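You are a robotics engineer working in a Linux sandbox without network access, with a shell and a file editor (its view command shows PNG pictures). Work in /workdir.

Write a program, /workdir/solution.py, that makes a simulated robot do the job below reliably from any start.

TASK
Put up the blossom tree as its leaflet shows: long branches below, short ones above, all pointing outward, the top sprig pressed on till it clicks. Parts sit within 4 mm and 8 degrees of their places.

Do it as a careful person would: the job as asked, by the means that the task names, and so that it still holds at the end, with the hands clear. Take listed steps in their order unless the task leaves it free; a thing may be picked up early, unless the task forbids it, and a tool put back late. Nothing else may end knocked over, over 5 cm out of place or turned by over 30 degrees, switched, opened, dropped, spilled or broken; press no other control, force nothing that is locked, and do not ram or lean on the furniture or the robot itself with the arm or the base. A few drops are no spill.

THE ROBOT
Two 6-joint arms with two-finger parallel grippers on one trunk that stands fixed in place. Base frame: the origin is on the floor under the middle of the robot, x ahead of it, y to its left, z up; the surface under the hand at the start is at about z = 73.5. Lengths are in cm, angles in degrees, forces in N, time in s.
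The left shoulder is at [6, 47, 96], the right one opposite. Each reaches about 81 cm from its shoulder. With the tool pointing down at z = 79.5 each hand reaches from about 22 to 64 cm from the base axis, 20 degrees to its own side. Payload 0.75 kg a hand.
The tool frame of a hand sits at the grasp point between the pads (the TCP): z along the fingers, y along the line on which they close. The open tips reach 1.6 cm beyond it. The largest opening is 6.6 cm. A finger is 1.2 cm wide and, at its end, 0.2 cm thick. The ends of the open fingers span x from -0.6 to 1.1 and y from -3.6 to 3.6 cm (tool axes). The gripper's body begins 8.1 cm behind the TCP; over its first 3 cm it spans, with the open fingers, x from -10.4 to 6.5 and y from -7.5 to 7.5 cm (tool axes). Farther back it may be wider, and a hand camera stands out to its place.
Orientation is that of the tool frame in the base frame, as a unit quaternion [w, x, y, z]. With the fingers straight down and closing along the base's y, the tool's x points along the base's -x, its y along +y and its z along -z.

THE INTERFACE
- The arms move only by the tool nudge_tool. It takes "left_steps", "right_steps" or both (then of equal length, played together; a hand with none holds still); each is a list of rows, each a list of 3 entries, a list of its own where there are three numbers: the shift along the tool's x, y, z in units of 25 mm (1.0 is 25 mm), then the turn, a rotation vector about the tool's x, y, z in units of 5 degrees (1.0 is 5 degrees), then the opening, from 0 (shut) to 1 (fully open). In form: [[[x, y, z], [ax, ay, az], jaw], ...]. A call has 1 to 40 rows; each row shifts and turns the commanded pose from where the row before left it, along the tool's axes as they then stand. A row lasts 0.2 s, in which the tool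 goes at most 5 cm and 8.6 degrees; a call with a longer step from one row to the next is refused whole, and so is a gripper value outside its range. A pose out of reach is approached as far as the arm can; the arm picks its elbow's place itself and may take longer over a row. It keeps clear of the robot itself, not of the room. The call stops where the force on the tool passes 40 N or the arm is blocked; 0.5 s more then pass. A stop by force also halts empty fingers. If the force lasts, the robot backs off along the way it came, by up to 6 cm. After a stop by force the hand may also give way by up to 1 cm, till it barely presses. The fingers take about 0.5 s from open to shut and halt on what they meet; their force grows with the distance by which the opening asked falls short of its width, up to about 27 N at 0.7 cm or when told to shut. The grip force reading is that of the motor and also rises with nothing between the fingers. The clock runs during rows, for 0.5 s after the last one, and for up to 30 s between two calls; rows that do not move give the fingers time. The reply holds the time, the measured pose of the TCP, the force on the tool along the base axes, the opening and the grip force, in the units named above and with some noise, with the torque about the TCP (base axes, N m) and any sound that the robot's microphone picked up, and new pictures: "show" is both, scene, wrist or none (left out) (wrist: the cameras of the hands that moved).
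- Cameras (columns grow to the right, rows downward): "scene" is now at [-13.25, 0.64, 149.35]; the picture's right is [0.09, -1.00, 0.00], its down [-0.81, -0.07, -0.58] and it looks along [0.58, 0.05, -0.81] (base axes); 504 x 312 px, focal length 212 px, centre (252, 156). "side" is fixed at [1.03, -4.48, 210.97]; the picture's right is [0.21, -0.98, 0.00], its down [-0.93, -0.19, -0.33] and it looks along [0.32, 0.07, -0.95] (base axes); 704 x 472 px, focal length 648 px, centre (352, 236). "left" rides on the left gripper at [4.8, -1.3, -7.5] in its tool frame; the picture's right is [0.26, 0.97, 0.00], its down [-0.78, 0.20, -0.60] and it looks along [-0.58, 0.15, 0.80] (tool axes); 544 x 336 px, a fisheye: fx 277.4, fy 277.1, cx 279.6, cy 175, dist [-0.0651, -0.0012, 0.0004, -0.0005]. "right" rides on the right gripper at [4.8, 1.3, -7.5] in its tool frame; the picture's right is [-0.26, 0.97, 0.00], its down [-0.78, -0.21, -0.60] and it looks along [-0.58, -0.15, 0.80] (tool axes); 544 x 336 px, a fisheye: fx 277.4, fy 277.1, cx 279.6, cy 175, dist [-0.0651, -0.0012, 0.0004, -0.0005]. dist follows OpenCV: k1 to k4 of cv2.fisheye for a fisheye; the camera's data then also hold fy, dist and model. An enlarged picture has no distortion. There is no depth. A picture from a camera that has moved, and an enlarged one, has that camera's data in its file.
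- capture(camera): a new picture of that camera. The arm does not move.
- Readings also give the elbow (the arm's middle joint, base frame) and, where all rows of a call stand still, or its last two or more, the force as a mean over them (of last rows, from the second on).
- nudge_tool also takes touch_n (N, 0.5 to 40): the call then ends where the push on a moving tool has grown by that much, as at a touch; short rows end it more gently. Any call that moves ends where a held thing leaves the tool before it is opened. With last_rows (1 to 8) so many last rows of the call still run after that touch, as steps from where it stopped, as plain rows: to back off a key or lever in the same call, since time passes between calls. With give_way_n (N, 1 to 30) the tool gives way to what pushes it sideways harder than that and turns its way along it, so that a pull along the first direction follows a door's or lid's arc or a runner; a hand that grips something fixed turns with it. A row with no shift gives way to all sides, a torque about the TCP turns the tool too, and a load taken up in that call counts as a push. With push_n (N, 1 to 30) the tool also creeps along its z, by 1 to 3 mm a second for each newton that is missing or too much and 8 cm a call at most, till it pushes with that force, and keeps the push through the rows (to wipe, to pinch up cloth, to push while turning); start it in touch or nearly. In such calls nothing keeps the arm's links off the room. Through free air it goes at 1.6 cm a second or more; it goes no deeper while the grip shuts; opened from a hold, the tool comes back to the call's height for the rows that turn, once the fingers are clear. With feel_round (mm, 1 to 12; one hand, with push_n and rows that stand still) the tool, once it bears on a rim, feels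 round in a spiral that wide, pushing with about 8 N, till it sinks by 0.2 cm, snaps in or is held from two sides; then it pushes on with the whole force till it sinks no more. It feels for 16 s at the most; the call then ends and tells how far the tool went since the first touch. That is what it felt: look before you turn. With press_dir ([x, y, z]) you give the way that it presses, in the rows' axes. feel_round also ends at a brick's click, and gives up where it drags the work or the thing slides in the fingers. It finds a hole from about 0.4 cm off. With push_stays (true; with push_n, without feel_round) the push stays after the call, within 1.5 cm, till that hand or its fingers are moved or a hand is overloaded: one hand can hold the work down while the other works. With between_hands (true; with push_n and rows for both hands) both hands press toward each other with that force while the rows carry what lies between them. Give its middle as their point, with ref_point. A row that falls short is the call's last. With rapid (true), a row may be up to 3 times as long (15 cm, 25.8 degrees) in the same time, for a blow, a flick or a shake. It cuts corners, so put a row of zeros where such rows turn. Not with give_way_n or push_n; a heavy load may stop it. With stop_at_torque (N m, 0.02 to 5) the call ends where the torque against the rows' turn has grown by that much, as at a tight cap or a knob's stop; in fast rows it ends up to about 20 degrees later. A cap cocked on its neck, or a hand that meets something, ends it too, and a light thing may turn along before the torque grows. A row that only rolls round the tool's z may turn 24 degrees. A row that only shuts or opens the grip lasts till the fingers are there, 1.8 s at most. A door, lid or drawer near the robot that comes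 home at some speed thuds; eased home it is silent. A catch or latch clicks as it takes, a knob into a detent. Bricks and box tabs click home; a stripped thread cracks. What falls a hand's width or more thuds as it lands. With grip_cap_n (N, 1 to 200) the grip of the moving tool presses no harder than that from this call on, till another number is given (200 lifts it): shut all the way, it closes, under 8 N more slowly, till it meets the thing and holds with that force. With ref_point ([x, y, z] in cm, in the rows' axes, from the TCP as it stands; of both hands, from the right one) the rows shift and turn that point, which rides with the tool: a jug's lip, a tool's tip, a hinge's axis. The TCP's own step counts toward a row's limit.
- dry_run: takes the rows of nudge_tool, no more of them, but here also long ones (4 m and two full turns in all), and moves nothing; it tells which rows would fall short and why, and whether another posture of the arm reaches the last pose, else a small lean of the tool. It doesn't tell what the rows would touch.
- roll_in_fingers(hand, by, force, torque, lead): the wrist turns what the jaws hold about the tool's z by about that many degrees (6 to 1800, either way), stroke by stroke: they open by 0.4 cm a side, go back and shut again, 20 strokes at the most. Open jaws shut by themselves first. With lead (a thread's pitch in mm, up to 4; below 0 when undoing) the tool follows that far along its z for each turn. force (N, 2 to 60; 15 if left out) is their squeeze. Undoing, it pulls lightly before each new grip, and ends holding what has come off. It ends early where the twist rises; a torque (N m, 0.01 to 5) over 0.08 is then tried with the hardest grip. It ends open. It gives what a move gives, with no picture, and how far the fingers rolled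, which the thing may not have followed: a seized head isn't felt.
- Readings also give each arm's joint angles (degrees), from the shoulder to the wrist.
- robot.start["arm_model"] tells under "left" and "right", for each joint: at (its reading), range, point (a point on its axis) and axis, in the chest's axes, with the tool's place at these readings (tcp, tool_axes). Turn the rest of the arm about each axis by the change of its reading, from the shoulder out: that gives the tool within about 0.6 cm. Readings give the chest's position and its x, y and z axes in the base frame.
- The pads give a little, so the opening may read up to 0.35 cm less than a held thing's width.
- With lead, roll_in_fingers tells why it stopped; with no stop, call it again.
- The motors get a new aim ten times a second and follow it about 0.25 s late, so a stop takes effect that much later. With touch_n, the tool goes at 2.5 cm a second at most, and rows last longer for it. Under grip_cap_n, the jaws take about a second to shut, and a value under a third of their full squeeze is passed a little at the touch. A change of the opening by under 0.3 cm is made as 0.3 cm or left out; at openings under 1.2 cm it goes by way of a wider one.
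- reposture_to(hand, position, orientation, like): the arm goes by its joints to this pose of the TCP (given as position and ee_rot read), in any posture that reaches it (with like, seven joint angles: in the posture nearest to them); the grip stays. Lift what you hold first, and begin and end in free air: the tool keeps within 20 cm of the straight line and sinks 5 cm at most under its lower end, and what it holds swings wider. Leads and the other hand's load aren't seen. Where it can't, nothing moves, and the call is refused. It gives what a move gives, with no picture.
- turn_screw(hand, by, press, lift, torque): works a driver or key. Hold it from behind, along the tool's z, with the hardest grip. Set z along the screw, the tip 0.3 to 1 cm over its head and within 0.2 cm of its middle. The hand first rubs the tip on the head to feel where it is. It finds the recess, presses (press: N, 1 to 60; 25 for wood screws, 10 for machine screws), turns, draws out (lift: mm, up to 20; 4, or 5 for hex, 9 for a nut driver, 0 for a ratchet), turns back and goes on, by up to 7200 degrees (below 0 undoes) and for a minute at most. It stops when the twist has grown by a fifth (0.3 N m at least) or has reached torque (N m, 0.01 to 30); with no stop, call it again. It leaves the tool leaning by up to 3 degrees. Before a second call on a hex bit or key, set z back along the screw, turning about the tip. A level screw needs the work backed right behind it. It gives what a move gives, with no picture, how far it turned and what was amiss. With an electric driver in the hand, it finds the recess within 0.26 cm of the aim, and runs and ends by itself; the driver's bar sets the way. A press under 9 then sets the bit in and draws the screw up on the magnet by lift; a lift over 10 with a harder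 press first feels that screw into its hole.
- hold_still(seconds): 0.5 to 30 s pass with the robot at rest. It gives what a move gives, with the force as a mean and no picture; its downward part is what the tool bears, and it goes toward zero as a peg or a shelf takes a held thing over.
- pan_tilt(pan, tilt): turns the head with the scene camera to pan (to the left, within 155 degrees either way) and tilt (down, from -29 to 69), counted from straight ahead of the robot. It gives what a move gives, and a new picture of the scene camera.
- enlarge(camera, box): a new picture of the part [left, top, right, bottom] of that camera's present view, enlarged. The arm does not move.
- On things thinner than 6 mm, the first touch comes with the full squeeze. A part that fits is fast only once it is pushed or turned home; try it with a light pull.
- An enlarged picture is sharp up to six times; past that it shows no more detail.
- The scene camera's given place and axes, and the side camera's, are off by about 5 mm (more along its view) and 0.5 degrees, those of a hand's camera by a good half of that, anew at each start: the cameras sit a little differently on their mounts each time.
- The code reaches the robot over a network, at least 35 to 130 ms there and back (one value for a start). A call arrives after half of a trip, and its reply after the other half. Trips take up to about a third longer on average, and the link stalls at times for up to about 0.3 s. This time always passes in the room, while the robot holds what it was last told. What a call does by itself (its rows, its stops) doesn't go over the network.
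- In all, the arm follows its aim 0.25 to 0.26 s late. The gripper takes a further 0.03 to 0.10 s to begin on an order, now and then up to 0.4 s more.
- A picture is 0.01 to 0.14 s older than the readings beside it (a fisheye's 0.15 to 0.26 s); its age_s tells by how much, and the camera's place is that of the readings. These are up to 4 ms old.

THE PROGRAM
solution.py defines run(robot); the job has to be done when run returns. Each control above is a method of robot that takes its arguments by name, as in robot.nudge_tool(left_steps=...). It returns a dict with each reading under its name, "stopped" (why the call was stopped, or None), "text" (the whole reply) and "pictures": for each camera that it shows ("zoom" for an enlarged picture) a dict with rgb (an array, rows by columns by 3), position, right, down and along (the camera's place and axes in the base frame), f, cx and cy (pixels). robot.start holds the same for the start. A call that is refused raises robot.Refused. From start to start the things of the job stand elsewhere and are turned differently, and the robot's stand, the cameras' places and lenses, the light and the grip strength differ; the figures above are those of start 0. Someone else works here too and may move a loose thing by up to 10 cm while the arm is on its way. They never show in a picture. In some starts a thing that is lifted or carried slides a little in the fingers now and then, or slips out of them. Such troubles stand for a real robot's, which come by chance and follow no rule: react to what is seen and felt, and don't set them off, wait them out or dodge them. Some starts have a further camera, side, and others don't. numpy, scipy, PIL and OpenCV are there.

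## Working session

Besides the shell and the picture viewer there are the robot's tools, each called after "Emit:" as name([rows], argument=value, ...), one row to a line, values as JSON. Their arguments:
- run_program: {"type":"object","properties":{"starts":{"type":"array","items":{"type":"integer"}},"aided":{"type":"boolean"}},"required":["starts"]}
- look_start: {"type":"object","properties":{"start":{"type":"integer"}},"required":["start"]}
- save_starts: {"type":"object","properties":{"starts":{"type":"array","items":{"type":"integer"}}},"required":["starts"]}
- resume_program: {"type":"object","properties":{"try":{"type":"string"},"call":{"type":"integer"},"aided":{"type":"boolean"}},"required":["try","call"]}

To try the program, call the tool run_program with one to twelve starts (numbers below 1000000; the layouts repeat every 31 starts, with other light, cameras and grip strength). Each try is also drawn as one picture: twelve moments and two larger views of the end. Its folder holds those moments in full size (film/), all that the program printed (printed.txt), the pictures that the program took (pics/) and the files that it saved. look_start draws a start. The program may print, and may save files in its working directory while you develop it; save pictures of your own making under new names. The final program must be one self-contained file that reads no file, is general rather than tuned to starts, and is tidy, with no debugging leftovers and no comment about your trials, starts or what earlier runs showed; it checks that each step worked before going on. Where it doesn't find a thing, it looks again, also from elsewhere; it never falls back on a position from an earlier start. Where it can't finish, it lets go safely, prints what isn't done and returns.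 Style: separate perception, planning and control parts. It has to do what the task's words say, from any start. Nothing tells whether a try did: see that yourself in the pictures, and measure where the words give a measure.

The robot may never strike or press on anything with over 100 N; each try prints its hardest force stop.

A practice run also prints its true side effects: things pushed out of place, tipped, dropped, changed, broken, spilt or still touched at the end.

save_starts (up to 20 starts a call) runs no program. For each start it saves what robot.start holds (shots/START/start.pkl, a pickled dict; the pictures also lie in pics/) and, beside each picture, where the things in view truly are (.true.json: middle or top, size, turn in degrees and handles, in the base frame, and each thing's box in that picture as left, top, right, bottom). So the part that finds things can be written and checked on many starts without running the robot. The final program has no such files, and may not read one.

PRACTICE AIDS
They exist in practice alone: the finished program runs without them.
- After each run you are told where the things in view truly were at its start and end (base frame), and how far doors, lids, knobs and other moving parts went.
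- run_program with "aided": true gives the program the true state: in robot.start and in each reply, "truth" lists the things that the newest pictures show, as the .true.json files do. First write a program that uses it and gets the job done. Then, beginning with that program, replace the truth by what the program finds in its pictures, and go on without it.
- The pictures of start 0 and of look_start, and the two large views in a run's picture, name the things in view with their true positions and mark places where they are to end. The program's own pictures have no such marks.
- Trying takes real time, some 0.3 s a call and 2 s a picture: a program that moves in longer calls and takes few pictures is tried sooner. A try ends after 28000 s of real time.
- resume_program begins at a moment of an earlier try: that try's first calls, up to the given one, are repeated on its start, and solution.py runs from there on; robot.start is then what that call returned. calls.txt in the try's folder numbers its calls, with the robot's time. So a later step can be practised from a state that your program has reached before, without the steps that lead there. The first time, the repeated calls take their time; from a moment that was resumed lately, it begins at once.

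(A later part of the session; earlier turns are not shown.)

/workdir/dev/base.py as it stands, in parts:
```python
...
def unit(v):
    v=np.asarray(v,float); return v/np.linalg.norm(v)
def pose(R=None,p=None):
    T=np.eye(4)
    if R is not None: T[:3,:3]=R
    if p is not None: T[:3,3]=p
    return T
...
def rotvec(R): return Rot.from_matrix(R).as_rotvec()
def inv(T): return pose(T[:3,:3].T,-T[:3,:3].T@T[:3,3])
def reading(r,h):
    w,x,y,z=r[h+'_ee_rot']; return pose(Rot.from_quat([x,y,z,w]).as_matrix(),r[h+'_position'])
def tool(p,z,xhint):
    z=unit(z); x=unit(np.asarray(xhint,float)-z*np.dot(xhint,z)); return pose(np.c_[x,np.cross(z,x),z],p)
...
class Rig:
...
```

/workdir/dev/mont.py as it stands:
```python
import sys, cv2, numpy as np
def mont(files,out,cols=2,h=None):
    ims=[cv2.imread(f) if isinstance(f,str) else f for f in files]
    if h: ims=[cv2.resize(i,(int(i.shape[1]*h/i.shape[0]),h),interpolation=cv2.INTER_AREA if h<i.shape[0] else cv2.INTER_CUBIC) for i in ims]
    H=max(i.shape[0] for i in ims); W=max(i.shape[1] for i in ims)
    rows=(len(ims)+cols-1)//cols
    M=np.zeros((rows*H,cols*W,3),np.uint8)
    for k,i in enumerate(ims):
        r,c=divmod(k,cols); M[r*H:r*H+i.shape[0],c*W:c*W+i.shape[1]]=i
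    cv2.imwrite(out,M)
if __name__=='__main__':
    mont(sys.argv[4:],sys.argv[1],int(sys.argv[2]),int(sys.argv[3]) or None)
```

```bash
cd /workdir; ls runs/003_start0; head -95 runs/003_start0/printed.txt | cut -c1-140
```

```text
calls.txt
film
film.png
log.pkl
pics
printed.txt
solution.py
/workdir/runs/003_start0 ['.link', 'solution.py', 'printed.txt', 'pics'] 2
time_s: 1.6
left_position: [37.9, 19.92, 100.52]
left_ee_rot: [0.001, -0.001, 1.0, -0.003]
left_ft_force: [0.8, 0.3, 2.4]
left_ft_torque: [0.06, 0.08, 0.09]
left_grip_width: 6.61
left_gripper_force: 0.0
left_joint angles: [40.2, 11.8, 0.0, 85.2, 0.2, 82.7, 40.3]
left_elbow: [15.11, 39.31, 124.12]
right_position: [33.86, -9.62, 97.24]
right_ee_rot: [-0.007, -0.004, 1.0, -0.009]
right_ft_force: [0.7, -0.4, -0.3]
right_ft_torque: [0.02, 0.05, 0.01]
right_grip_width: 6.61
right_gripper_force: 0.0
right_joint angles: [53.3, 23.3, 0.0, 74.3, 0.1, 83.7, 52.9]
right_elbow: [16.4, -33.09, 121.2]
left joints allow a turn about the tool's z of: [210.0, -130.0]
chest position: [-0.02, 0.01, 96.01]
chest axes: [[1.0, 0.0, 0.0], [0.0, 1.0, 0.0], [0.0, 0.0, 1.0]]
head pan, tilt: [4.9, 54.4]
(array([-0.1 , -0.08,  0.52]), array([-0.34, -0.11,  0.11]))
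still (array([-0.09, -0.08,  0.48]), array([-0.34, -0.11,  0.11])) 2.4
still (array([-0.08, -0.08,  0.43]), array([-0.34, -0.11,  0.11])) 3.2
0 0.1 [37.91, 19.91, 100.32] [-0.19 -0.09  0.32] [-0.23  0.    0.  ] [40.2, 12.0, 0.0, 85.3, 0.2, 82.6, 40.2] [-3.2, 0.8, -0.1]
0 0.1 [37.96, 19.92, 100.18] [-0.24 -0.08  0.18] [-0.11  0.11 -0.11] [40.2, 12.2, 0.0, 85.3, 0.2, 82.6, 40.1] [-4.0, 2.1, 0.8]
0 0.1 [37.99, 19.92, 99.99] [-0.31 -0.08 -0.01] [ 0.11  0.46 -0.11] [40.1, 12.5, 0.0, 85.2, 0.2, 82.7, 40.0] [-6.8, 4.2, -2.2]
0 0.1 [38.0, 19.92, 99.99] [-0.4  -0.08 -0.01] [ 0.11  0.46 -0.11] [40.1, 12.5, 0.0, 85.2, 0.2, 82.7, 40.0] [-6.3, 3.5, -2.6]
0 0.1 [38.14, 19.94, 100.03] [-0.36 -0.06  0.03] [ 0.11  0.46 -0.11] [40.0, 12.7, 0.0, 84.9, 0.2, 82.8, 39.9] [-6.5, 3.8, -2.2]
0 0.1 [38.19, 19.94, 99.99] [-0.41 -0.06 -0.01] [ 0.11  0.46 -0.11] [40.0, 12.8, 0.0, 84.8, 0.2, 82.8, 39.8] [-5.8, 4.3, -2.6]
0 0.1 [38.3, 19.93, 100.04] [-0.4  -0.07  0.04] [ 0.11  0.23 -0.11] [39.9, 12.9, 0.0, 84.5, 0.2, 82.9, 39.7] [-6.3, 4.0, -3.0]
0 0.1 [38.47, 19.93, 99.99] [-0.33 -0.07 -0.01] [ 0.11  0.46 -0.11] [39.7, 13.2, 0.0, 84.3, 0.2, 82.9, 39.6] [-6.0, 3.3, -1.6]
0 -0.1 [38.48, 19.93, 100.0] [-0.22 -0.07  0.  ] [ 0.    0.34 -0.11] [39.7, 13.2, 0.0, 84.3, 0.2, 82.9, 39.6] [-4.9, 2.6, -1.1]
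0 -0.1 [38.49, 19.92, 100.0] [-0.11 -0.08  0.  ] [ 0.    0.34 -0.11] [39.7, 13.2, 0.0, 84.2, 0.2, 82.9, 39.6] [-3.4, 1.0, -0.8]
0 -0.1 [38.5, 19.92, 100.0] [-0.   -0.08  0.  ] [ 0.    0.34 -0.11] [39.7, 13.2, 0.0, 84.2, 0.2, 82.9, 39.6] [-0.9, 0.6, 0.4]
0 -0.1 [38.5, 19.92, 100.0] [ 0.1  -0.08  0.  ] [ 0.    0.34 -0.11] [39.7, 13.2, 0.0, 84.2, 0.2, 82.9, 39.6] [0.3, -1.0, 0.3]
0 -0.1 [38.5, 19.92, 99.99] [ 0.2  -0.08 -0.01] [ 0.    0.34 -0.11] [39.7, 13.2, 0.0, 84.3, 0.2, 82.9, 39.6] [3.0, -2.1, 1.5]
0 -0.1 [38.41, 19.99, 99.8] [ 0.21 -0.01 -0.2 ] [ 0.23  0.46 -0.11] [39.7, 13.2, 0.0, 84.6, 0.2, 82.7, 39.6] [5.0, -4.0, 1.1]
0 -0.1 [38.39, 20.0, 99.77] [ 0.29  0.   -0.23] [ 0.23  0.46 -0.11] [39.7, 13.2, 0.0, 84.7, 0.2, 82.7, 39.6] [5.5, -4.0, 1.8]
0 -0.1 [38.28, 20.06, 99.62] [ 0.28  0.06 -0.38] [0.34 0.69 0.  ] [39.7, 13.2, 0.0, 85.0, 0.2, 82.6, 39.6] [7.1, -4.1, 1.6]
0 -0.1 [38.24, 20.04, 99.6] [ 0.34  0.04 -0.4 ] [0.46 0.69 0.  ] [39.8, 13.1, 0.0, 85.1, 0.2, 82.6, 39.7] [6.0, -4.4, 1.6]
0 -0.1 [38.05, 20.05, 99.55] [ 0.25  0.05 -0.45] [0.34 0.8  0.  ] [40.0, 13.0, 0.0, 85.4, 0.2, 82.5, 39.9] [6.6, -4.7, 1.4]
0 -0.1 [37.93, 20.04, 99.54] [ 0.23  0.04 -0.46] [0.34 0.8  0.  ] [40.1, 12.8, 0.0, 85.7, 0.2, 82.4, 40.0] [6.6, -4.9, 1.4]
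0 -0.1 [37.92, 20.04, 99.61] [ 0.32  0.04 -0.39] [0.34 0.69 0.  ] [40.1, 12.7, 0.0, 85.8, 0.2, 82.4, 40.1] [6.4, -4.2, 1.0]
0 0.1 [37.9, 20.03, 99.6] [ 0.2   0.03 -0.4 ] [0.34 0.69 0.  ] [40.1, 12.6, 0.0, 85.8, 0.2, 82.4, 40.1] [4.5, -3.1, 0.2]
0 0.1 [37.9, 20.03, 99.61] [ 0.1   0.03 -0.39] [0.34 0.69 0.  ] [40.1, 12.6, 0.0, 85.8, 0.2, 82.4, 40.1] [3.6, -2.0, -0.3]
0 0.1 [37.89, 20.03, 99.62] [-0.01  0.03 -0.38] [0.34 0.69 0.  ] [40.1, 12.6, 0.0, 85.8, 0.2, 82.4, 40.1] [0.4, -0.5, -1.8]
0 0.1 [37.9, 20.03, 99.63] [-0.1   0.03 -0.37] [0.34 0.69 0.  ] [40.1, 12.6, 0.0, 85.8, 0.2, 82.4, 40.1] [0.4, -0.4, -0.9]
1 0.1 [37.9, 20.03, 99.64] [-0.1  -0.07 -0.36] [0.34 0.69 0.  ] [40.1, 12.6, 0.0, 85.8, 0.2, 82.4, 40.1] [1.9, -0.3, -0.1]
1 0.1 [37.9, 20.03, 99.64] [-0.1  -0.17 -0.36] [0.34 0.69 0.  ] [40.1, 12.6, 0.0, 85.8, 0.2, 82.4, 40.1] [2.4, -3.2, 0.1]
1 0.1 [37.9, 20.04, 99.65] [-0.1  -0.26 -0.35] [0.34 0.69 0.  ] [40.1, 12.6, 0.0, 85.8, 0.2, 82.4, 40.1] [4.1, -3.4, 0.0]
1 0.1 [37.96, 20.1, 99.66] [-0.04 -0.3  -0.34] [ 0.34  0.69 -0.11] [40.0, 12.6, 0.0, 85.8, 0.2, 82.4, 39.9] [3.0, -3.7, -0.4]
1 0.1 [37.96, 20.14, 99.61] [-0.04 -0.36 -0.39] [ 0.34  0.69 -0.11] [40.0, 12.6, 0.0, 85.9, 0.2, 82.3, 39.8] [5.9, -5.1, 1.8]
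1 0.1 [37.98, 20.28, 99.61] [-0.02 -0.32 -0.39] [ 0.34  0.69 -0.11] [39.8, 12.4, 0.0, 86.1, 0.2, 82.3, 39.6] [6.4, -5.5, 0.7]
1 0.1 [37.98, 20.31, 99.63] [-0.02 -0.39 -0.37] [ 0.34  0.69 -0.11] [39.8, 12.4, 0.0, 86.2, 0.2, 82.3, 39.6] [6.1, -5.6, 1.9]
1 0.1 [37.93, 20.45, 99.63] [-0.07 -0.35 -0.37] [ 0.34  0.69 -0.11] [39.6, 12.2, 0.0, 86.4, 0.2, 82.3, 39.5] [5.4, -5.8, 0.4]
1 -0.1 [37.93, 20.46, 99.63] [-0.07 -0.24 -0.37] [ 0.34  0.69 -0.11] [39.6, 12.2, 0.0, 86.4, 0.2, 82.3, 39.5] [5.2, -3.8, 0.2]
1 -0.1 [37.93, 20.47, 99.64] [-0.07 -0.13 -0.36] [ 0.34  0.69 -0.11] [39.6, 12.2, 0.0, 86.4, 0.2, 82.3, 39.5] [3.1, -3.0, 0.0]
1 -0.1 [37.93, 20.47, 99.64] [-0.07 -0.03 -0.36] [ 0.34  0.69 -0.11] [39.6, 12.2, 0.0, 86.4, 0.2, 82.3, 39.5] [0.9, -0.5, -0.9]
1 -0.1 [37.92, 20.48, 99.66] [-0.08  0.08 -0.34] [ 0.34  0.8  -0.11] [39.6, 12.2, 0.0, 86.4, 0.2, 82.3, 39.5] [-0.6, 0.6, -2.4]
1 -0.1 [37.93, 20.47, 99.68] [-0.07  0.17 -0.32] [ 0.46  0.69 -0.11] [39.6, 12.2, 0.0, 86.3, 0.2, 82.4, 39.5] [-2.8, 2.3, -1.6]
1 -0.1 [37.95, 20.45, 99.71] [-0.05  0.25 -0.29] [ 0.34  0.69 -0.11] [39.6, 12.2, 0.0, 86.3, 0.2, 82.4, 39.5] [-2.7, 3.6, -2.7]
1 -0.1 [38.02, 20.38, 99.87] [ 0.02  0.28 -0.13] [ 0.23  0.46 -0.11] [39.6, 12.2, 0.0, 85.9, 0.2, 82.5, 39.5] [-4.9, 4.9, -2.3]
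1 -0.1 [38.02, 20.34, 99.89] [ 0.02  0.34 -0.11] [0.23 0.46 0.  ] [39.7, 12.2, 0.0, 85.9, 0.2, 82.5, 39.6] [-4.3, 4.8, -1.7]
1 -0.1 [38.04, 20.29, 99.98] [ 0.04  0.39 -0.02] [0.11 0.34 0.  ] [39.7, 12.2, 0.0, 85.8, 0.2, 82.5, 39.6] [-4.5, 4.1, -3.1]
1 -0.1 [38.02, 20.19, 99.97] [ 0.02  0.39 -0.03] [0.11 0.34 0.  ] [39.9, 12.3, 0.0, 85.6, 0.2, 82.5, 39.8] [-4.5, 5.3, -1.8]
1 -0.1 [37.97, 19.98, 100.01] [-0.03  0.28  0.01] [0.11 0.34 0.  ] [40.1, 12.4, 0.0, 85.4, 0.2, 82.6, 40.0] [-4.2, 3.8, -1.8]
1 -0.1 [37.96, 19.95, 100.03] [-0.04  0.35  0.03] [0.11 0.34 0.  ] [40.1, 12.4, 0.0, 85.3, 0.2, 82.6, 40.1] [-4.9, 5.3, -1.7]
1 0.1 [37.97, 19.94, 100.04] [-0.03  0.24  0.04] [0.11 0.23 0.  ] [40.1, 12.4, 0.0, 85.3, 0.2, 82.6, 40.1] [-3.4, 4.4, -2.0]
1 0.1 [37.97, 19.93, 100.04] [-0.03  0.13  0.04] [0.   0.23 0.  ] [40.1, 12.4, 0.0, 85.3, 0.2, 82.6, 40.1] [-1.4, 1.6, 0.6]
1 0.1 [37.97, 19.93, 100.04] [-0.03  0.03  0.04] [0.   0.23 0.  ] [40.1, 12.4, 0.0, 85.3, 0.2, 82.6, 40.1] [-0.5, 1.7, -1.2]
1 0.1 [37.97, 19.93, 100.04] [-0.03 -0.07  0.04] [0.   0.23 0.  ] [40.1, 12.4, 0.0, 85.3, 0.2, 82.6, 40.1] [1.4, -1.0, 1.2]
2 0.1 [37.97, 19.93, 100.03] [-0.03 -0.07 -0.07] [0.11 0.23 0.  ] [40.1, 12.4, 0.0, 85.3, 0.2, 82.6, 40.1] [1.7, -1.5, 0.4]
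2 0.1 [37.95, 19.94, 100.03] [-0.05 -0.06 -0.17] [0.11 0.46 0.  ] [40.1, 12.4, 0.0, 85.3, 0.2, 82.7, 40.1] [0.5, 0.0, 0.3]
2 0.1 [37.89, 20.0, 100.03] [-0.11  0.   -0.27] [0.34 0.57 0.  ] [40.1, 12.4, 0.0, 85.3, 0.2, 83.0, 40.1] [-2.2, 0.8, -1.6]
2 0.1 [37.89, 20.0, 100.04] [-0.11  0.   -0.36] [0.34 0.57 0.  ] [40.1, 12.4, 0.0, 85.3, 0.2, 83.0, 40.1] [-1.9, 1.0, -1.2]
2 0.1 [37.85, 20.04, 100.06] [-0.15  0.04 -0.44] [0.46 0.69 0.  ] [40.1, 12.4, 0.0, 85.2, 0.2, 83.2, 40.1] [-2.3, 2.2, -2.8]
2 0.1 [37.83, 20.06, 100.16] [-0.17  0.06 -0.44] [0.46 0.8  0.  ] [40.1, 12.4, 0.0, 85.0, 0.2, 83.4, 40.1] [-2.7, 1.9, -3.1]
2 0.1 [37.86, 20.05, 100.27] [-0.14  0.05 -0.43] [0.46 0.8  0.  ] [40.1, 12.4, 0.0, 84.8, 0.2, 83.6, 40.1] [-3.0, 1.3, -2.9]
2 0.1 [37.88, 20.05, 100.38] [-0.12  0.05 -0.42] [0.46 0.8  0.  ] [40.1, 12.4, 0.0, 84.6, 0.2, 83.9, 40.1] [-2.4, 3.2, -2.9]
2 -0.1 [37.89, 20.04, 100.39] [-0.11  0.04 -0.31] [0.34 0.69 0.  ] [40.1, 12.4, 0.0, 84.6, 0.2, 83.9, 40.1] [-2.0, 1.6, -3.1]
2 -0.1 [37.94, 20.02, 100.39] [-0.06  0.02 -0.21] [0.34 0.57 0.  ] [40.1, 12.4, 0.0, 84.6, 0.2, 83.7, 40.1] [0.8, 0.3, -1.3]
2 -0.1 [37.97, 19.98, 100.4] [-0.03 -0.02 -0.1 ] [0.23 0.46 0.  ] [40.1, 12.4, 0.0, 84.6, 0.2, 83.6, 40.1] [0.1, 0.3, -0.4]
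2 -0.1 [38.01, 19.94, 100.41] [ 0.01 -0.06  0.01] [0.11 0.34 0.  ] [40.1, 12.4, 0.0, 84.6, 0.2, 83.4, 40.1] [0.5, -1.7, 1.6]
2 -0.1 [38.05, 19.91, 100.4] [ 0.05 -0.09  0.1 ] [0.   0.23 0.  ] [40.1, 12.4, 0.0, 84.6, 0.2, 83.2, 40.1] [2.7, -1.4, 2.5]
2 -0.1 [38.07, 19.89, 100.36] [ 0.07 -0.11  0.16] [-0.11  0.23  0.  ] [40.1, 12.4, 0.0, 84.7, 0.2, 83.0, 40.1] [2.8, -2.3, 1.4]
2 -0.1 [38.03, 19.93, 100.22] [ 0.03 -0.07  0.12] [0.   0.23 0.  ] [40.1, 12.4, 0.0, 84.9, 0.2, 82.9, 40.1] [2.9, -2.6, 1.7]
2 -0.1 [38.04, 19.93, 100.14] [ 0.04 -0.07  0.14] [-0.11  0.23  0.  ] [40.1, 12.4, 0.0, 85.1, 0.2, 82.7, 40.1] [3.4, -2.2, 1.9]
2 -0.1 [38.06, 19.91, 100.13] [ 0.06 -0.09  0.23] [-0.11  0.23  0.  ] [40.1, 12.4, 0.0, 85.1, 0.2, 82.6, 40.1] [0.8, -2.1, 1.3]
2 -0.1 [38.08, 19.87, 100.11] [ 0.08 -0.13  0.31] [-0.23  0.    0.  ] [40.1, 12.4, 0.0, 85.1, 0.2, 82.4, 40.1] [1.7, -1.4, 2.4]
2 -0.1 [38.1, 19.87, 100.0] [ 0.1  -0.13  0.3 ] [-0.23  0.    0.  ] [40.1, 12.4, 0.0, 85.4, 0.2, 82.2, 40.1] [2.0, -1.2, 1.6]
2 -0.1 [38.07, 19.9, 99.87] [ 0.07 -0.1   0.27] [-0.23  0.    0.  ] [40.1, 12.4, 0.0, 85.6, 0.2, 81.9, 40.1] [1.1, -0.9, 2.4]
2 0.1 [38.06, 19.9, 99.85] [ 0.06 -0.1   0.15] [-0.23  0.    0.  ] [40.1, 12.4, 0.0, 85.6, 0.2, 81.9, 40.1] [0.5, -1.4, 1.7]
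2 0.1 [38.03, 19.93, 99.85] [ 0.03 -0.07  0.05] [-0.11  0.11  0.  ] [40.1, 12.4, 0.0, 85.7, 0.2, 82.0, 40.1] [0.2, -0.5, 1.6]
```

```bash
cd /workdir; cat >> dev/base.py <<'E'

SH={'left':np.array([6,47,96.]),'right':np.array([6,-47,96.])}
SG={'left':-1.,'right':1.}
L1=np.hypot(30,6);OFF=np.arctan2(6,30);L2=30.;L3=20.
LO=np.radians([-175,-104,14,-175,-105,-175]);HI=np.radians([175,70,178,175,126,175])
def Rx(a): c,s=np.cos(a),np.sin(a); return np.array([[1,0,0],[0,c,-s],[0,s,c]])
def Ry(a): c,s=np.cos(a),np.sin(a); return np.array([[c,0,s],[0,1,0],[-s,0,c]])
def Rz(a): c,s=np.cos(a),np.sin(a); return np.array([[c,-s,0],[s,c,0],[0,0,1]])
def fk(h,q,full=False):
    s=SG[h]; A=Rz(s*q[0]); e=SH[h]+A@Ry(q[1]+OFF)@[0,0,L1]; B=A@Ry(q[1]+q[2]); w=e+B@[0,0,L2]
    R=B@Rz(s*q[3])@Ry(q[4])@Rz(s*q[5]); T=pose(R,w+R[:,2]*L3)
    return (T,e,w) if full else T
def wrap(a): return (a+np.pi)%(2*np.pi)-np.pi
def ik_all(h,T):
    s=SG[h]; w=T[:3,3]-L3*T[:3,2]-SH[h]; az=np.arctan2(w[1],w[0]); d=np.linalg.norm(w)
    c=(d*d-L1*L1-L2*L2)/(2*L1*L2)
    if abs(c)>1: return []
    b=np.arccos(c); a=np.arctan2(np.hypot(w[0],w[1]),w[2])-np.arctan2(L2*np.sin(b),L1+L2*c)
    q1=a-OFF;q2=b+OFF
    M=(Rz(az)@Ry(q1+q2)).T@T[:3,:3]
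    t=np.arccos(np.clip(M[2,2],-1,1)); f=np.arctan2(M[1,2],M[0,2]); g=np.arctan2(M[2,1],-M[2,0])
    return [np.array([s*az,q1,q2,s*f,t,s*g]),np.array([s*az,q1,q2,wrap(s*f+np.pi),-t,wrap(s*g+np.pi)])]
def ik(h,T,near=None):
    S=[q for q in ik_all(h,T) if (q>=LO).all() and (q<=HI).all()]
    if not S: return None
    return S[0] if near is None else min(S,key=lambda q:np.abs(q-near).sum())
def joints(r,h): return np.radians(np.array(r[h+'_joint angles'])[[0,1,3,4,5,6]])
def cam_in_tool(h):
    s=-SG[h]
    al=unit([-0.58,0.15*s,0.80]); ri=unit([0.26*s,0.97,0]); ri=unit(ri-al*(ri@al))
    return pose(np.c_[ri,np.cross(al,ri),al],[4.8,-1.3*s,-7.5])
def campose(p): 
    R=np.c_[p['right'],p['down'],p['along']]; u,_,v=np.linalg.svd(R); return pose(u@v,p['position'])
def path_rows(h,C,qs,jaw):
    out=[];P=C
    for qa,qb in zip(qs[:-1],qs[1:]):
        n=1
        while True:
            Ts=[P]+[fk(h,qa+(qb-qa)*k/n) for k in range(1,n+1)]
            D=[inv(a)@b for a,b in zip(Ts[:-1],Ts[1:])]
            if max(np.linalg.norm(d[:3,3]) for d in D)<3.5 and max(np.linalg.norm(rotvec(d[:3,:3])) for d in D)<np.radians(8) and np.abs(qb-qa).max()/n<np.radians(10): break
            n+=1
            if n>200: raise Exception('path')
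        out+=[[list(map(float,d[:3,3]/2.5)),list(map(float,np.degrees(rotvec(d[:3,:3]))/5)),float(jaw)] for d in D]; P=Ts[-1]
    return out
def jmove(g,h,q,jaw=None,still=0,**kw):
    if jaw is not None: g.jaw[h]=jaw
    q0=min(ik_all(h,g.cmd[h]),key=lambda x:np.abs(x-joints(g.last,h)).sum())
    R=path_rows(h,g.cmd[h],[q0,q],g.jaw[h])+[[[0,0,0],[0,0,0],g.jaw[h]]]*still
    for i in range(0,len(R),40):
        r=g.r.nudge_tool(**{h+'_steps':R[i:i+40]},**kw)
        if r['stopped']: print('STOPPED',r['stopped'])
    g.cmd[h]=fk(h,q); g.last=r
    g.log.append(dict(h=h,cmd=g.cmd[h].copy(),q=q,**{k:v for k,v in r.items() if k!='pictures'}))
    return r
def project_fish(p,X):
    r=np.hypot(X[...,0],X[...,1]); th=np.arctan2(r,X[...,2]); k=p['dist']
    td=th*(1+k[0]*th**2+k[1]*th**4+k[2]*th**6+k[3]*th**8); s=td/np.maximum(r,1e-9)
    return np.stack([p['cx']+p['f']*X[...,0]*s,p['cy']+p['fy']*X[...,1]*s],-1)
def project(p,X):
    if 'dist' in p: return project_fish(p,X)
    return np.stack([p['cx']+p['f']*X[...,0]/X[...,2],p['cy']+p['f']*X[...,1]/X[...,2]],-1)
def tf(T,X): return np.asarray(X)@T[:3,:3].T+T[:3,3]
def view_q(h,target,az,el,dist,near,zmin=80,avoid=()):
    d=np.array([np.cos(np.radians(el))*np.cos(np.radians(az)),np.cos(np.radians(el))*np.sin(np.radians(az)),np.sin(np.radians(el))])
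    best=None
    box=np.array([[x,y,z] for x in(-10.4,-2,6.5) for y in(-7.5,0,7.5) for z in(-8.1,-12,-18)]+[[0,3.6,1.6],[0,-3.6,1.6]])
    for up in (8,14):
      for roll in range(0,360,15):
        C=tool(np.array(target)+d*dist,-d,[0.3,0.2,1]); C[:3,:3]=C[:3,:3]@Rz(np.radians(roll))@Rx(-np.radians(up))
        T=C@inv(cam_in_tool(h)); P=tf(T,box)
        if P[:,2].min()<zmin: continue
        if any(((np.hypot(P[:,0]-a[0],P[:,1]-a[1])<a[2])&(P[:,2]<a[3])).any() for a in avoid): continue
        q=ik_all(h,T)
        if not q: continue
        q=q[0]
        if (q<LO+.1).any() or (q>HI-.1).any() or q[4]<0.35 or abs(q[3])>2.0: continue
        c=np.abs(q-near).sum()+T[2,2]*3
        if best is None or c<best[0]: best=(c,q)
    return None if best is None else best[1]
E
python3 - <<'E'
import sys; sys.path.insert(0,'/workdir/dev')
from base import *
np.set_printoptions(precision=3,suppress=True)
for s in (0,3,7):
    d=pickle.load(open(f'/workdir/shots/{s}/start.pkl','rb'))
    for h in SH:
        m=d['arm_model'][h]; q=np.radians(np.array(m['at'])[[0,1,3,4,5,6]])
        T=fk(h,q); print(T[:3,3]-np.array(m['tcp'])-[0,0,96],np.abs(T[:3,:3]-np.array(m['tool_axes']).T).max(),np.degrees(ik(h,T)-q), (inv(reading(d,h))@campose(d['pictures'][h])-cam_in_tool(h))[:3].round(3).tolist())
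L=pickle.load(open('/workdir/runs/003_start0/log.pkl','rb'))
for r in L[-22::2]:
    print(np.degrees(joints(r,'left')-ik('left',reading(r,'left'))), np.degrees(joints(r,'left')-ik_all('left',r['cmd'])[0]))
E
```

```text
[ 0.024 -0.036 -0.033] 0.0008299885965755453 [ 0. -0. -0. -0.  0.  0.] [[-0.0, -0.004, 0.005, -0.023], [0.0, -0.002, 0.002, -0.005], [-0.005, 0.004, 0.003, 0.038]]
[ 0.012  0.034 -0.038] 0.0008898258825436878 [ 0. -0.  0.  0.  0.  0.] [[-0.002, -0.003, 0.004, -0.016], [-0.001, 0.0, -0.004, 0.112], [0.005, 0.003, 0.002, -0.03]]
[ 0.016 -0.038 -0.035] 0.0008855919630035621 [-0. -0.  0. -0.  0.  0.] [[0.001, -0.003, 0.005, -0.033], [-0.0, -0.001, 0.003, 0.057], [-0.004, 0.004, 0.003, 0.014]]
[ 0.018  0.031 -0.036] 0.0008684320377985431 [ 0.  0.  0. -0. -0. -0.] [[-0.001, -0.002, 0.004, 0.195], [-0.0, 0.0, -0.002, -0.005], [0.003, 0.003, 0.002, 0.005]]
[ 0.014 -0.031 -0.037] 0.0008361578227123034 [ 0. -0.  0. -0. -0.  0.] [[0.002, -0.002, 0.003, 0.054], [-0.0, 0.0, 0.002, 0.06], [-0.003, 0.002, 0.002, 0.042]]
[ 0.019  0.04  -0.031] 0.0007320074152085973 [ 0. -0.  0. -0. -0.  0.] [[-0.001, -0.002, 0.003, 0.058], [-0.0, 0.001, -0.003, -0.132], [0.004, 0.002, 0.001, -0.012]]
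[-0.021  0.038 -0.035  0.032  0.055 -0.03 ] [ 0.105 -0.178  0.327  0.2    0.351  0.205]
[-0.008  0.12  -0.125  0.113 -0.017 -0.067] [-0.356  1.316 -0.931  0.2    0.415 -0.656]
[-0.012  0.053  0.019  0.075 -0.033  0.018] [-0.079  1.055 -0.655  0.3    0.301  0.021]
[ 0.004  0.081 -0.021  0.004 -0.013 -0.026] [-0.256 -0.184  0.469  0.3    0.115 -0.556]
[-0.001  0.082  0.019  0.075 -0.065 -0.003] [-0.156 -0.284  0.56   0.3    0.024 -0.456]
[-0.051  0.082 -0.115  0.063  0.031 -0.106] [-0.256  0.316 -0.831  0.3    0.615 -0.456]
[-0.012  0.17  -0.098  0.075  0.024 -0.167] [-0.256 -0.191 -0.602  0.2    0.493 -0.456]
[-0.052  0.21  -0.209  0.09   0.179 -0.006] [-0.256  1.116  0.469  0.3   -0.085 -0.356]
[ 0.047  0.031 -0.053  0.095 -0.025 -0.098] [ 0.165 -0.132  0.632  0.3   -0.     0.265]Traceback (most recent call last):
  File "<stdin>", line 11, in <module>
IndexError: list index out of range
```

```bash
cd /workdir; cat > solution.py <<'E'
import sys,os; sys.path.insert(0,'/workdir/dev')
import numpy as np, pickle, time
from base import *
def run(robot):
    g=Rig(robot); t0=time.time(); V=[]
    tr={}
    for t in robot.start['truth']: tr.setdefault(t['name'],[]).append(t)
    tk=np.array(tr['tree trunk'][0]['centre']); pot=np.array(tr['blue glazed pot'][0]['centre']); sp=np.array(tr['top sprig'][0]['centre'])
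    park={h:ik(h,tool([30,-SG[h]*45,108],[0,0,-1],[-1,0,0])) for h in SH}
    for h in SH: jmove(g,h,park[h])
    def shoot(h,name,target,az,el,dist,half):
        q0=joints(g.last,h)
        q=view_q(h,target,az,el,dist,q0,83,[(tk[0],tk[1],8,95)])
        if q is None: print('no view',h,name,az,el); return
        ts=np.linspace(0,1,12); low=min(fk(h,q0+(q-q0)*t)[2,3] for t in ts)
        up=lambda q: q+np.radians([0,-14,0,0,0,0])
        jmove(g,h,up(q0)); jmove(g,h,up(q)); r=jmove(g,h,q,still=2,show='wrist')
        p=r['pictures'][h]; uv=project(p,tf(inv(campose(p)),target)); w=half/dist*277
        b=[int(max(0,uv[0]-w)),int(max(0,uv[1]-w)),int(min(543,uv[0]+w)),int(min(335,uv[1]+w))]
        z=robot.enlarge(camera=h,box=b)['pictures']['zoom']
        V.append(dict(h=h,name=name,fish=p,zoom=z,box=b,read=g.log[-1])); print(len(V)-1,h,name,az,el,np.degrees(q).round(),b,round(time.time()-t0))
    for h in ('left','right'):
        s=-SG[h]
        for az,el,dist in [(180,88,26),(180,60,24),(135,60,24),(90,60,24),(45,65,24),(180,35,24),(135,30,22),(90,30,22),(60,35,22)]:
            shoot(h,'trunk',tk+[0,0,1],az*s,el,dist,10)
        for az,el,dist in [(135,75,24),(110,50,22),(160,55,22)]:
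            shoot(h,'pot',pot+[0,0,2],az*s,el,dist,10)
        if h=='left':
            for az,el,dist in [(135,80,20),(180,50,19),(90,50,19)]: shoot(h,'sprig',sp,az,el,dist,5)
            for t in tr['long branch'][:3]:
                for az,el,dist in [(135,85,21),(180,55,21),(90,55,21)]: shoot(h,'long',np.array(t['centre']),az,el,dist,8.5)
        else:
            for t in tr['short branch']:
                for az,el,dist in [(-135,85,20),(180,55,20),(-90,55,20)]: shoot(h,'short',np.array(t['centre']),az,el,dist,7)
        q0=joints(g.last,h); jmove(g,h,q0+np.radians([0,-14,0,0,0,0])); jmove(g,h,park[h])
    pickle.dump(V,open('views.pkl','wb')); pickle.dump(g.log,open('log.pkl','wb'))
E
```

```text
(no output)
```

Emit:
run_program(starts=[0], aided=true)

```text
start 0: the program ran to its end; ended at 284 s after 178 calls; force stops 0; side effects: none; picture: runs/004_start0/film.png
truly, at the start (base frame, cm): blue glazed pot middle [54.2, 0.1, 77.1], turned 177.0 degrees; tree trunk middle [38.6, 3.0, 82.9], turned -89.0 degrees; long branch middle [37.1, 28.1, 75.5], turned 93.0 degrees; long branch middle [41.1, 13.4, 75.9], turned -7.0 degrees; long branch middle [51.2, 21.4, 75.9], turned -64.0 degrees; long branch middle [60.2, 22.1, 77.1], turned -81.0 degrees; short branch middle [37.5, -11.3, 76.8], turned 83.0 degrees; short branch middle [63.4, -24.1, 75.9], turned -51.0 degrees; short branch middle [44.5, -20.7, 76.4], turned -63.0 degrees; top sprig middle [54.8, 12.1, 75.5], turned 83.0 degrees; blossom tree work board middle [62.1, 3.5, 75.4], turned -89.0 degrees
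truly, at the end (base frame, cm): blue glazed pot middle [54.2, 0.1, 77.1], turned 177.0 degrees; tree trunk middle [38.6, 3.0, 82.9], turned -89.0 degrees; long branch middle [37.1, 28.1, 75.5], turned 93.0 degrees; long branch middle [41.1, 13.4, 75.9], turned -7.0 degrees; long branch middle [51.2, 21.4, 75.9], turned -64.0 degrees; long branch middle [60.2, 22.1, 77.1], turned -81.0 degrees; short branch middle [37.5, -11.3, 76.8], turned 83.0 degrees; short branch middle [63.4, -24.1, 75.9], turned -51.0 degrees; short branch middle [44.5, -20.7, 76.4], turned -63.0 degrees; top sprig middle [54.8, 12.1, 75.5], turned 83.0 degrees
truly, parts that move: red gift box left front ear turns from 90 (shut) to 0 (open) degrees: -0 at the start, -0 to -0 on the way, -0 at the end; red gift box front wall turns from 90 (shut) to 0 (open) degrees: 0 at the start, 0 to 0 on the way, 0 at the end; red gift box right front ear turns from 90 (shut) to 0 (open) degrees: -0 at the start, -0 to -0 on the way, -0 at the end
5. 53. 12. 66. 36.] [150, 14, 402, 265] 67
12 left sprig 135 80 [25. 49. 54. 27. 74. 57.] [211, 42, 350, 181] 73
no view left sprig 180 50
no view left sprig 90 50
13 left long 135 85 [ 20.  18. 104.  17.  72.  17.] [171, 0, 395, 223] 78
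14 left long 180 55 [ 44.   5. 126. -14.  50.  25.] [168, 18, 393, 243] 82
15 left long 90 55 [ 18.   9. 120.   9.  52. -87.] [173, 20, 397, 244] 88
16 left long 135 85 [  49.   14.  113.  -20.   29. -155.] [167, 0, 391, 220] 94
17 left long 180 55 [ 49.  13. 117.  -7.  27.  79.] [170, 0, 394, 218] 102
18 left long 90 55 [ 39.  15. 114.  -5.  30. -95.] [167, 20, 391, 244] 109
19 left long 135 85 [  38.   24.   95.  -26.   46. -119.] [165, 0, 390, 214] 114
20 left long 180 55 [ 39.  26.  92. -16.  57.  18.] [162, 0, 387, 224] 120
21 left long 90 55 [ 21.  29.  87.   5.  57. -93.] [172, 22, 396, 246] 126
22 right trunk -180.0 88 [ 50.  39.  44.  17.  83. 109.] [173, 4, 386, 217] 135
23 right trunk -180.0 60 [62. 39. 48.  2. 86. 61.] [161, 15, 392, 246] 140
24 right trunk -135.0 60 [58. 36. 54.  2. 89.  2.] [162, 16, 392, 247] 145
25 right trunk -90.0 60 [ 54.  38.  50.  -2.  89. -56.] [163, 18, 394, 249] 150
26 right trunk -45.0 65 [  52.   39.   48.   -2.   79. -125.] [166, 19, 397, 249] 155
27 right trunk -180.0 35 [ 77.  40.  59. -28.  82.  58.] [163, 15, 393, 246] 161
28 right trunk -135.0 30 [ 66.  16. 105. -29.  35.  19.] [153, 2, 405, 254] 166
29 right trunk -90.0 30 [ 43.  19. 100.  30.  37. -91.] [150, 7, 402, 259] 172
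30 right trunk -60.0 35 [  39.   33.   74.   29.   61. -125.] [154, 7, 406, 259] 177
31 right pot -135.0 75 [  48.   33.   73.  -16.   39. -160.] [163, 0, 394, 223] 183
32 right pot -110.0 50 [ 42.  39.  65.  -2.  53. -69.] [151, 0, 402, 231] 189
33 right pot -160.0 55 [44. 41. 59.  7. 59. 41.] [155, 0, 406, 233] 195
34 right short -135 85 [42. 39. 68. 13. 87. 18.] [178, 11, 372, 205] 200
35 right short 180 55 [56. 22. 99. -6. 56. 46.] [178, 34, 372, 227] 205
36 right short -90 55 [ 40.  23.  98.   8.  58. -63.] [179, 37, 373, 231] 210
37 right short -135 85 [  28.   42.   66.  -20.   55. -133.] [188, 8, 382, 202] 216
38 right short 180 55 [ 30.  46.  59. -18.  69.  -4.] [182, 10, 376, 204] 222
39 right short -90 55 [ 15.  55.  40.   5.  79. -97.] [189, 31, 383, 225] 228
40 right short -135 85 [ 42.  36.  73. -14.  84. -50.] [185, 6, 379, 200] 232
41 right short 180 55 [ 47.  24.  98. -18.  63.  16.] [183, 30, 377, 224] 236
42 right short -90 55 [ 25.  24.  96.   8.  60. -78.] [180, 35, 374, 228] 242
```

```bash
cd /workdir; cat runs/004_start0/printed.txt | cut -c1-120; du -sh runs/004_start0; df -h /workdir | tail -1
```

```text
0 left trunk 180.0 88 [45. 31. 56. 21. 85. 90.] [170, 0, 383, 211] 9
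1 left trunk 180.0 60 [60. 32. 60. -1. 88. 45.] [161, 18, 392, 249] 14
2 left trunk 135.0 60 [54. 24. 73.  1. 82. -4.] [164, 18, 395, 248] 19
3 left trunk 90.0 60 [ 49.  27.  68.  -0.  83. -58.] [164, 22, 395, 253] 23
4 left trunk 45.0 65 [  49.   36.   52.   -4.   87. -110.] [161, 19, 391, 249] 28
5 left trunk 180.0 35 [ 78.  35.  70. -32.  87.  42.] [161, 18, 392, 248] 34
6 left trunk 135.0 30 [ 66.   8. 117. -42.  34.  20.] [153, 2, 405, 254] 39
7 left trunk 90.0 30 [ 36.  14. 108.  35.  41. -99.] [156, 7, 408, 259] 44
8 left trunk 60.0 35 [  32.   24.   91.   36.   54. -145.] [153, 7, 405, 259] 49
9 left pot 135.0 75 [35. 43. 57. 35. 59. 81.] [163, 20, 394, 251] 57
10 left pot 110.0 50 [26. 50. 55. 47. 70.  9.] [157, 0, 409, 236] 63
11 left pot 160.0 55 [43. 45. 53. 12. 66. 36.] [150, 14, 402, 265] 67
12 left sprig 135 80 [25. 49. 54. 27. 74. 57.] [211, 42, 350, 181] 73
no view left sprig 180 50
no view left sprig 90 50
13 left long 135 85 [ 20.  18. 104.  17.  72.  17.] [171, 0, 395, 223] 78
14 left long 180 55 [ 44.   5. 126. -14.  50.  25.] [168, 18, 393, 243] 82
15 left long 90 55 [ 18.   9. 120.   9.  52. -87.] [173, 20, 397, 244] 88
16 left long 135 85 [  49.   14.  113.  -20.   29. -155.] [167, 0, 391, 220] 94
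17 left long 180 55 [ 49.  13. 117.  -7.  27.  79.] [170, 0, 394, 218] 102
18 left long 90 55 [ 39.  15. 114.  -5.  30. -95.] [167, 20, 391, 244] 109
19 left long 135 85 [  38.   24.   95.  -26.   46. -119.] [165, 0, 390, 214] 114
20 left long 180 55 [ 39.  26.  92. -16.  57.  18.] [162, 0, 387, 224] 120
21 left long 90 55 [ 21.  29.  87.   5.  57. -93.] [172, 22, 396, 246] 126
22 right trunk -180.0 88 [ 50.  39.  44.  17.  83. 109.] [173, 4, 386, 217] 135
23 right trunk -180.0 60 [62. 39. 48.  2. 86. 61.] [161, 15, 392, 246] 140
24 right trunk -135.0 60 [58. 36. 54.  2. 89.  2.] [162, 16, 392, 247] 145
25 right trunk -90.0 60 [ 54.  38.  50.  -2.  89. -56.] [163, 18, 394, 249] 150
26 right trunk -45.0 65 [  52.   39.   48.   -2.   79. -125.] [166, 19, 397, 249] 155
27 right trunk -180.0 35 [ 77.  40.  59. -28.  82.  58.] [163, 15, 393, 246] 161
28 right trunk -135.0 30 [ 66.  16. 105. -29.  35.  19.] [153, 2, 405, 254] 166
29 right trunk -90.0 30 [ 43.  19. 100.  30.  37. -91.] [150, 7, 402, 259] 172
30 right trunk -60.0 35 [  39.   33.   74.   29.   61. -125.] [154, 7, 406, 259] 177
31 right pot -135.0 75 [  48.   33.   73.  -16.   39. -160.] [163, 0, 394, 223] 183
32 right pot -110.0 50 [ 42.  39.  65.  -2.  53. -69.] [151, 0, 402, 231] 189
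33 right pot -160.0 55 [44. 41. 59.  7. 59. 41.] [155, 0, 406, 233] 195
34 right short -135 85 [42. 39. 68. 13. 87. 18.] [178, 11, 372, 205] 200
35 right short 180 55 [56. 22. 99. -6. 56. 46.] [178, 34, 372, 227] 205
36 right short -90 55 [ 40.  23.  98.   8.  58. -63.] [179, 37, 373, 231] 210
37 right short -135 85 [  28.   42.   66.  -20.   55. -133.] [188, 8, 382, 202] 216
38 right short 180 55 [ 30.  46.  59. -18.  69.  -4.] [182, 10, 376, 204] 222
39 right short -90 55 [ 15.  55.  40.   5.  79. -97.] [189, 31, 383, 225] 228
40 right short -135 85 [ 42.  36.  73. -14.  84. -50.] [185, 6, 379, 200] 232
41 right short 180 55 [ 47.  24.  98. -18.  63.  16.] [183, 30, 377, 224] 236
42 right short -90 55 [ 25.  24.  96.   8.  60. -78.] [180, 35, 374, 228] 242
97M	runs/004_start0
/dev/vda        252G  1.5G   80G   2% /
```

```bash
cd /workdir; cp runs/004_start0/views.pkl dev/v0.pkl; python3 - <<'E'
import pickle,cv2,sys
sys.path.insert(0,'dev')
from mont import mont
V=pickle.load(open('dev/v0.pkl','rb'))
def im(i,k='zoom'):
    a=V[i][k]['rgb'][:,:,::-1].copy(); cv2.putText(a,str(i),(5,25),0,.8,(0,0,255),2); return a
mont([im(i) for i in (0,2,5,6,7,22,28,29,31)],'/tmp/a.png',3)
mont([im(i) for i in (12,13,14,15,19,20,34,37,40)],'/tmp/b.png',3)
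E
```

```text
(no output)
```

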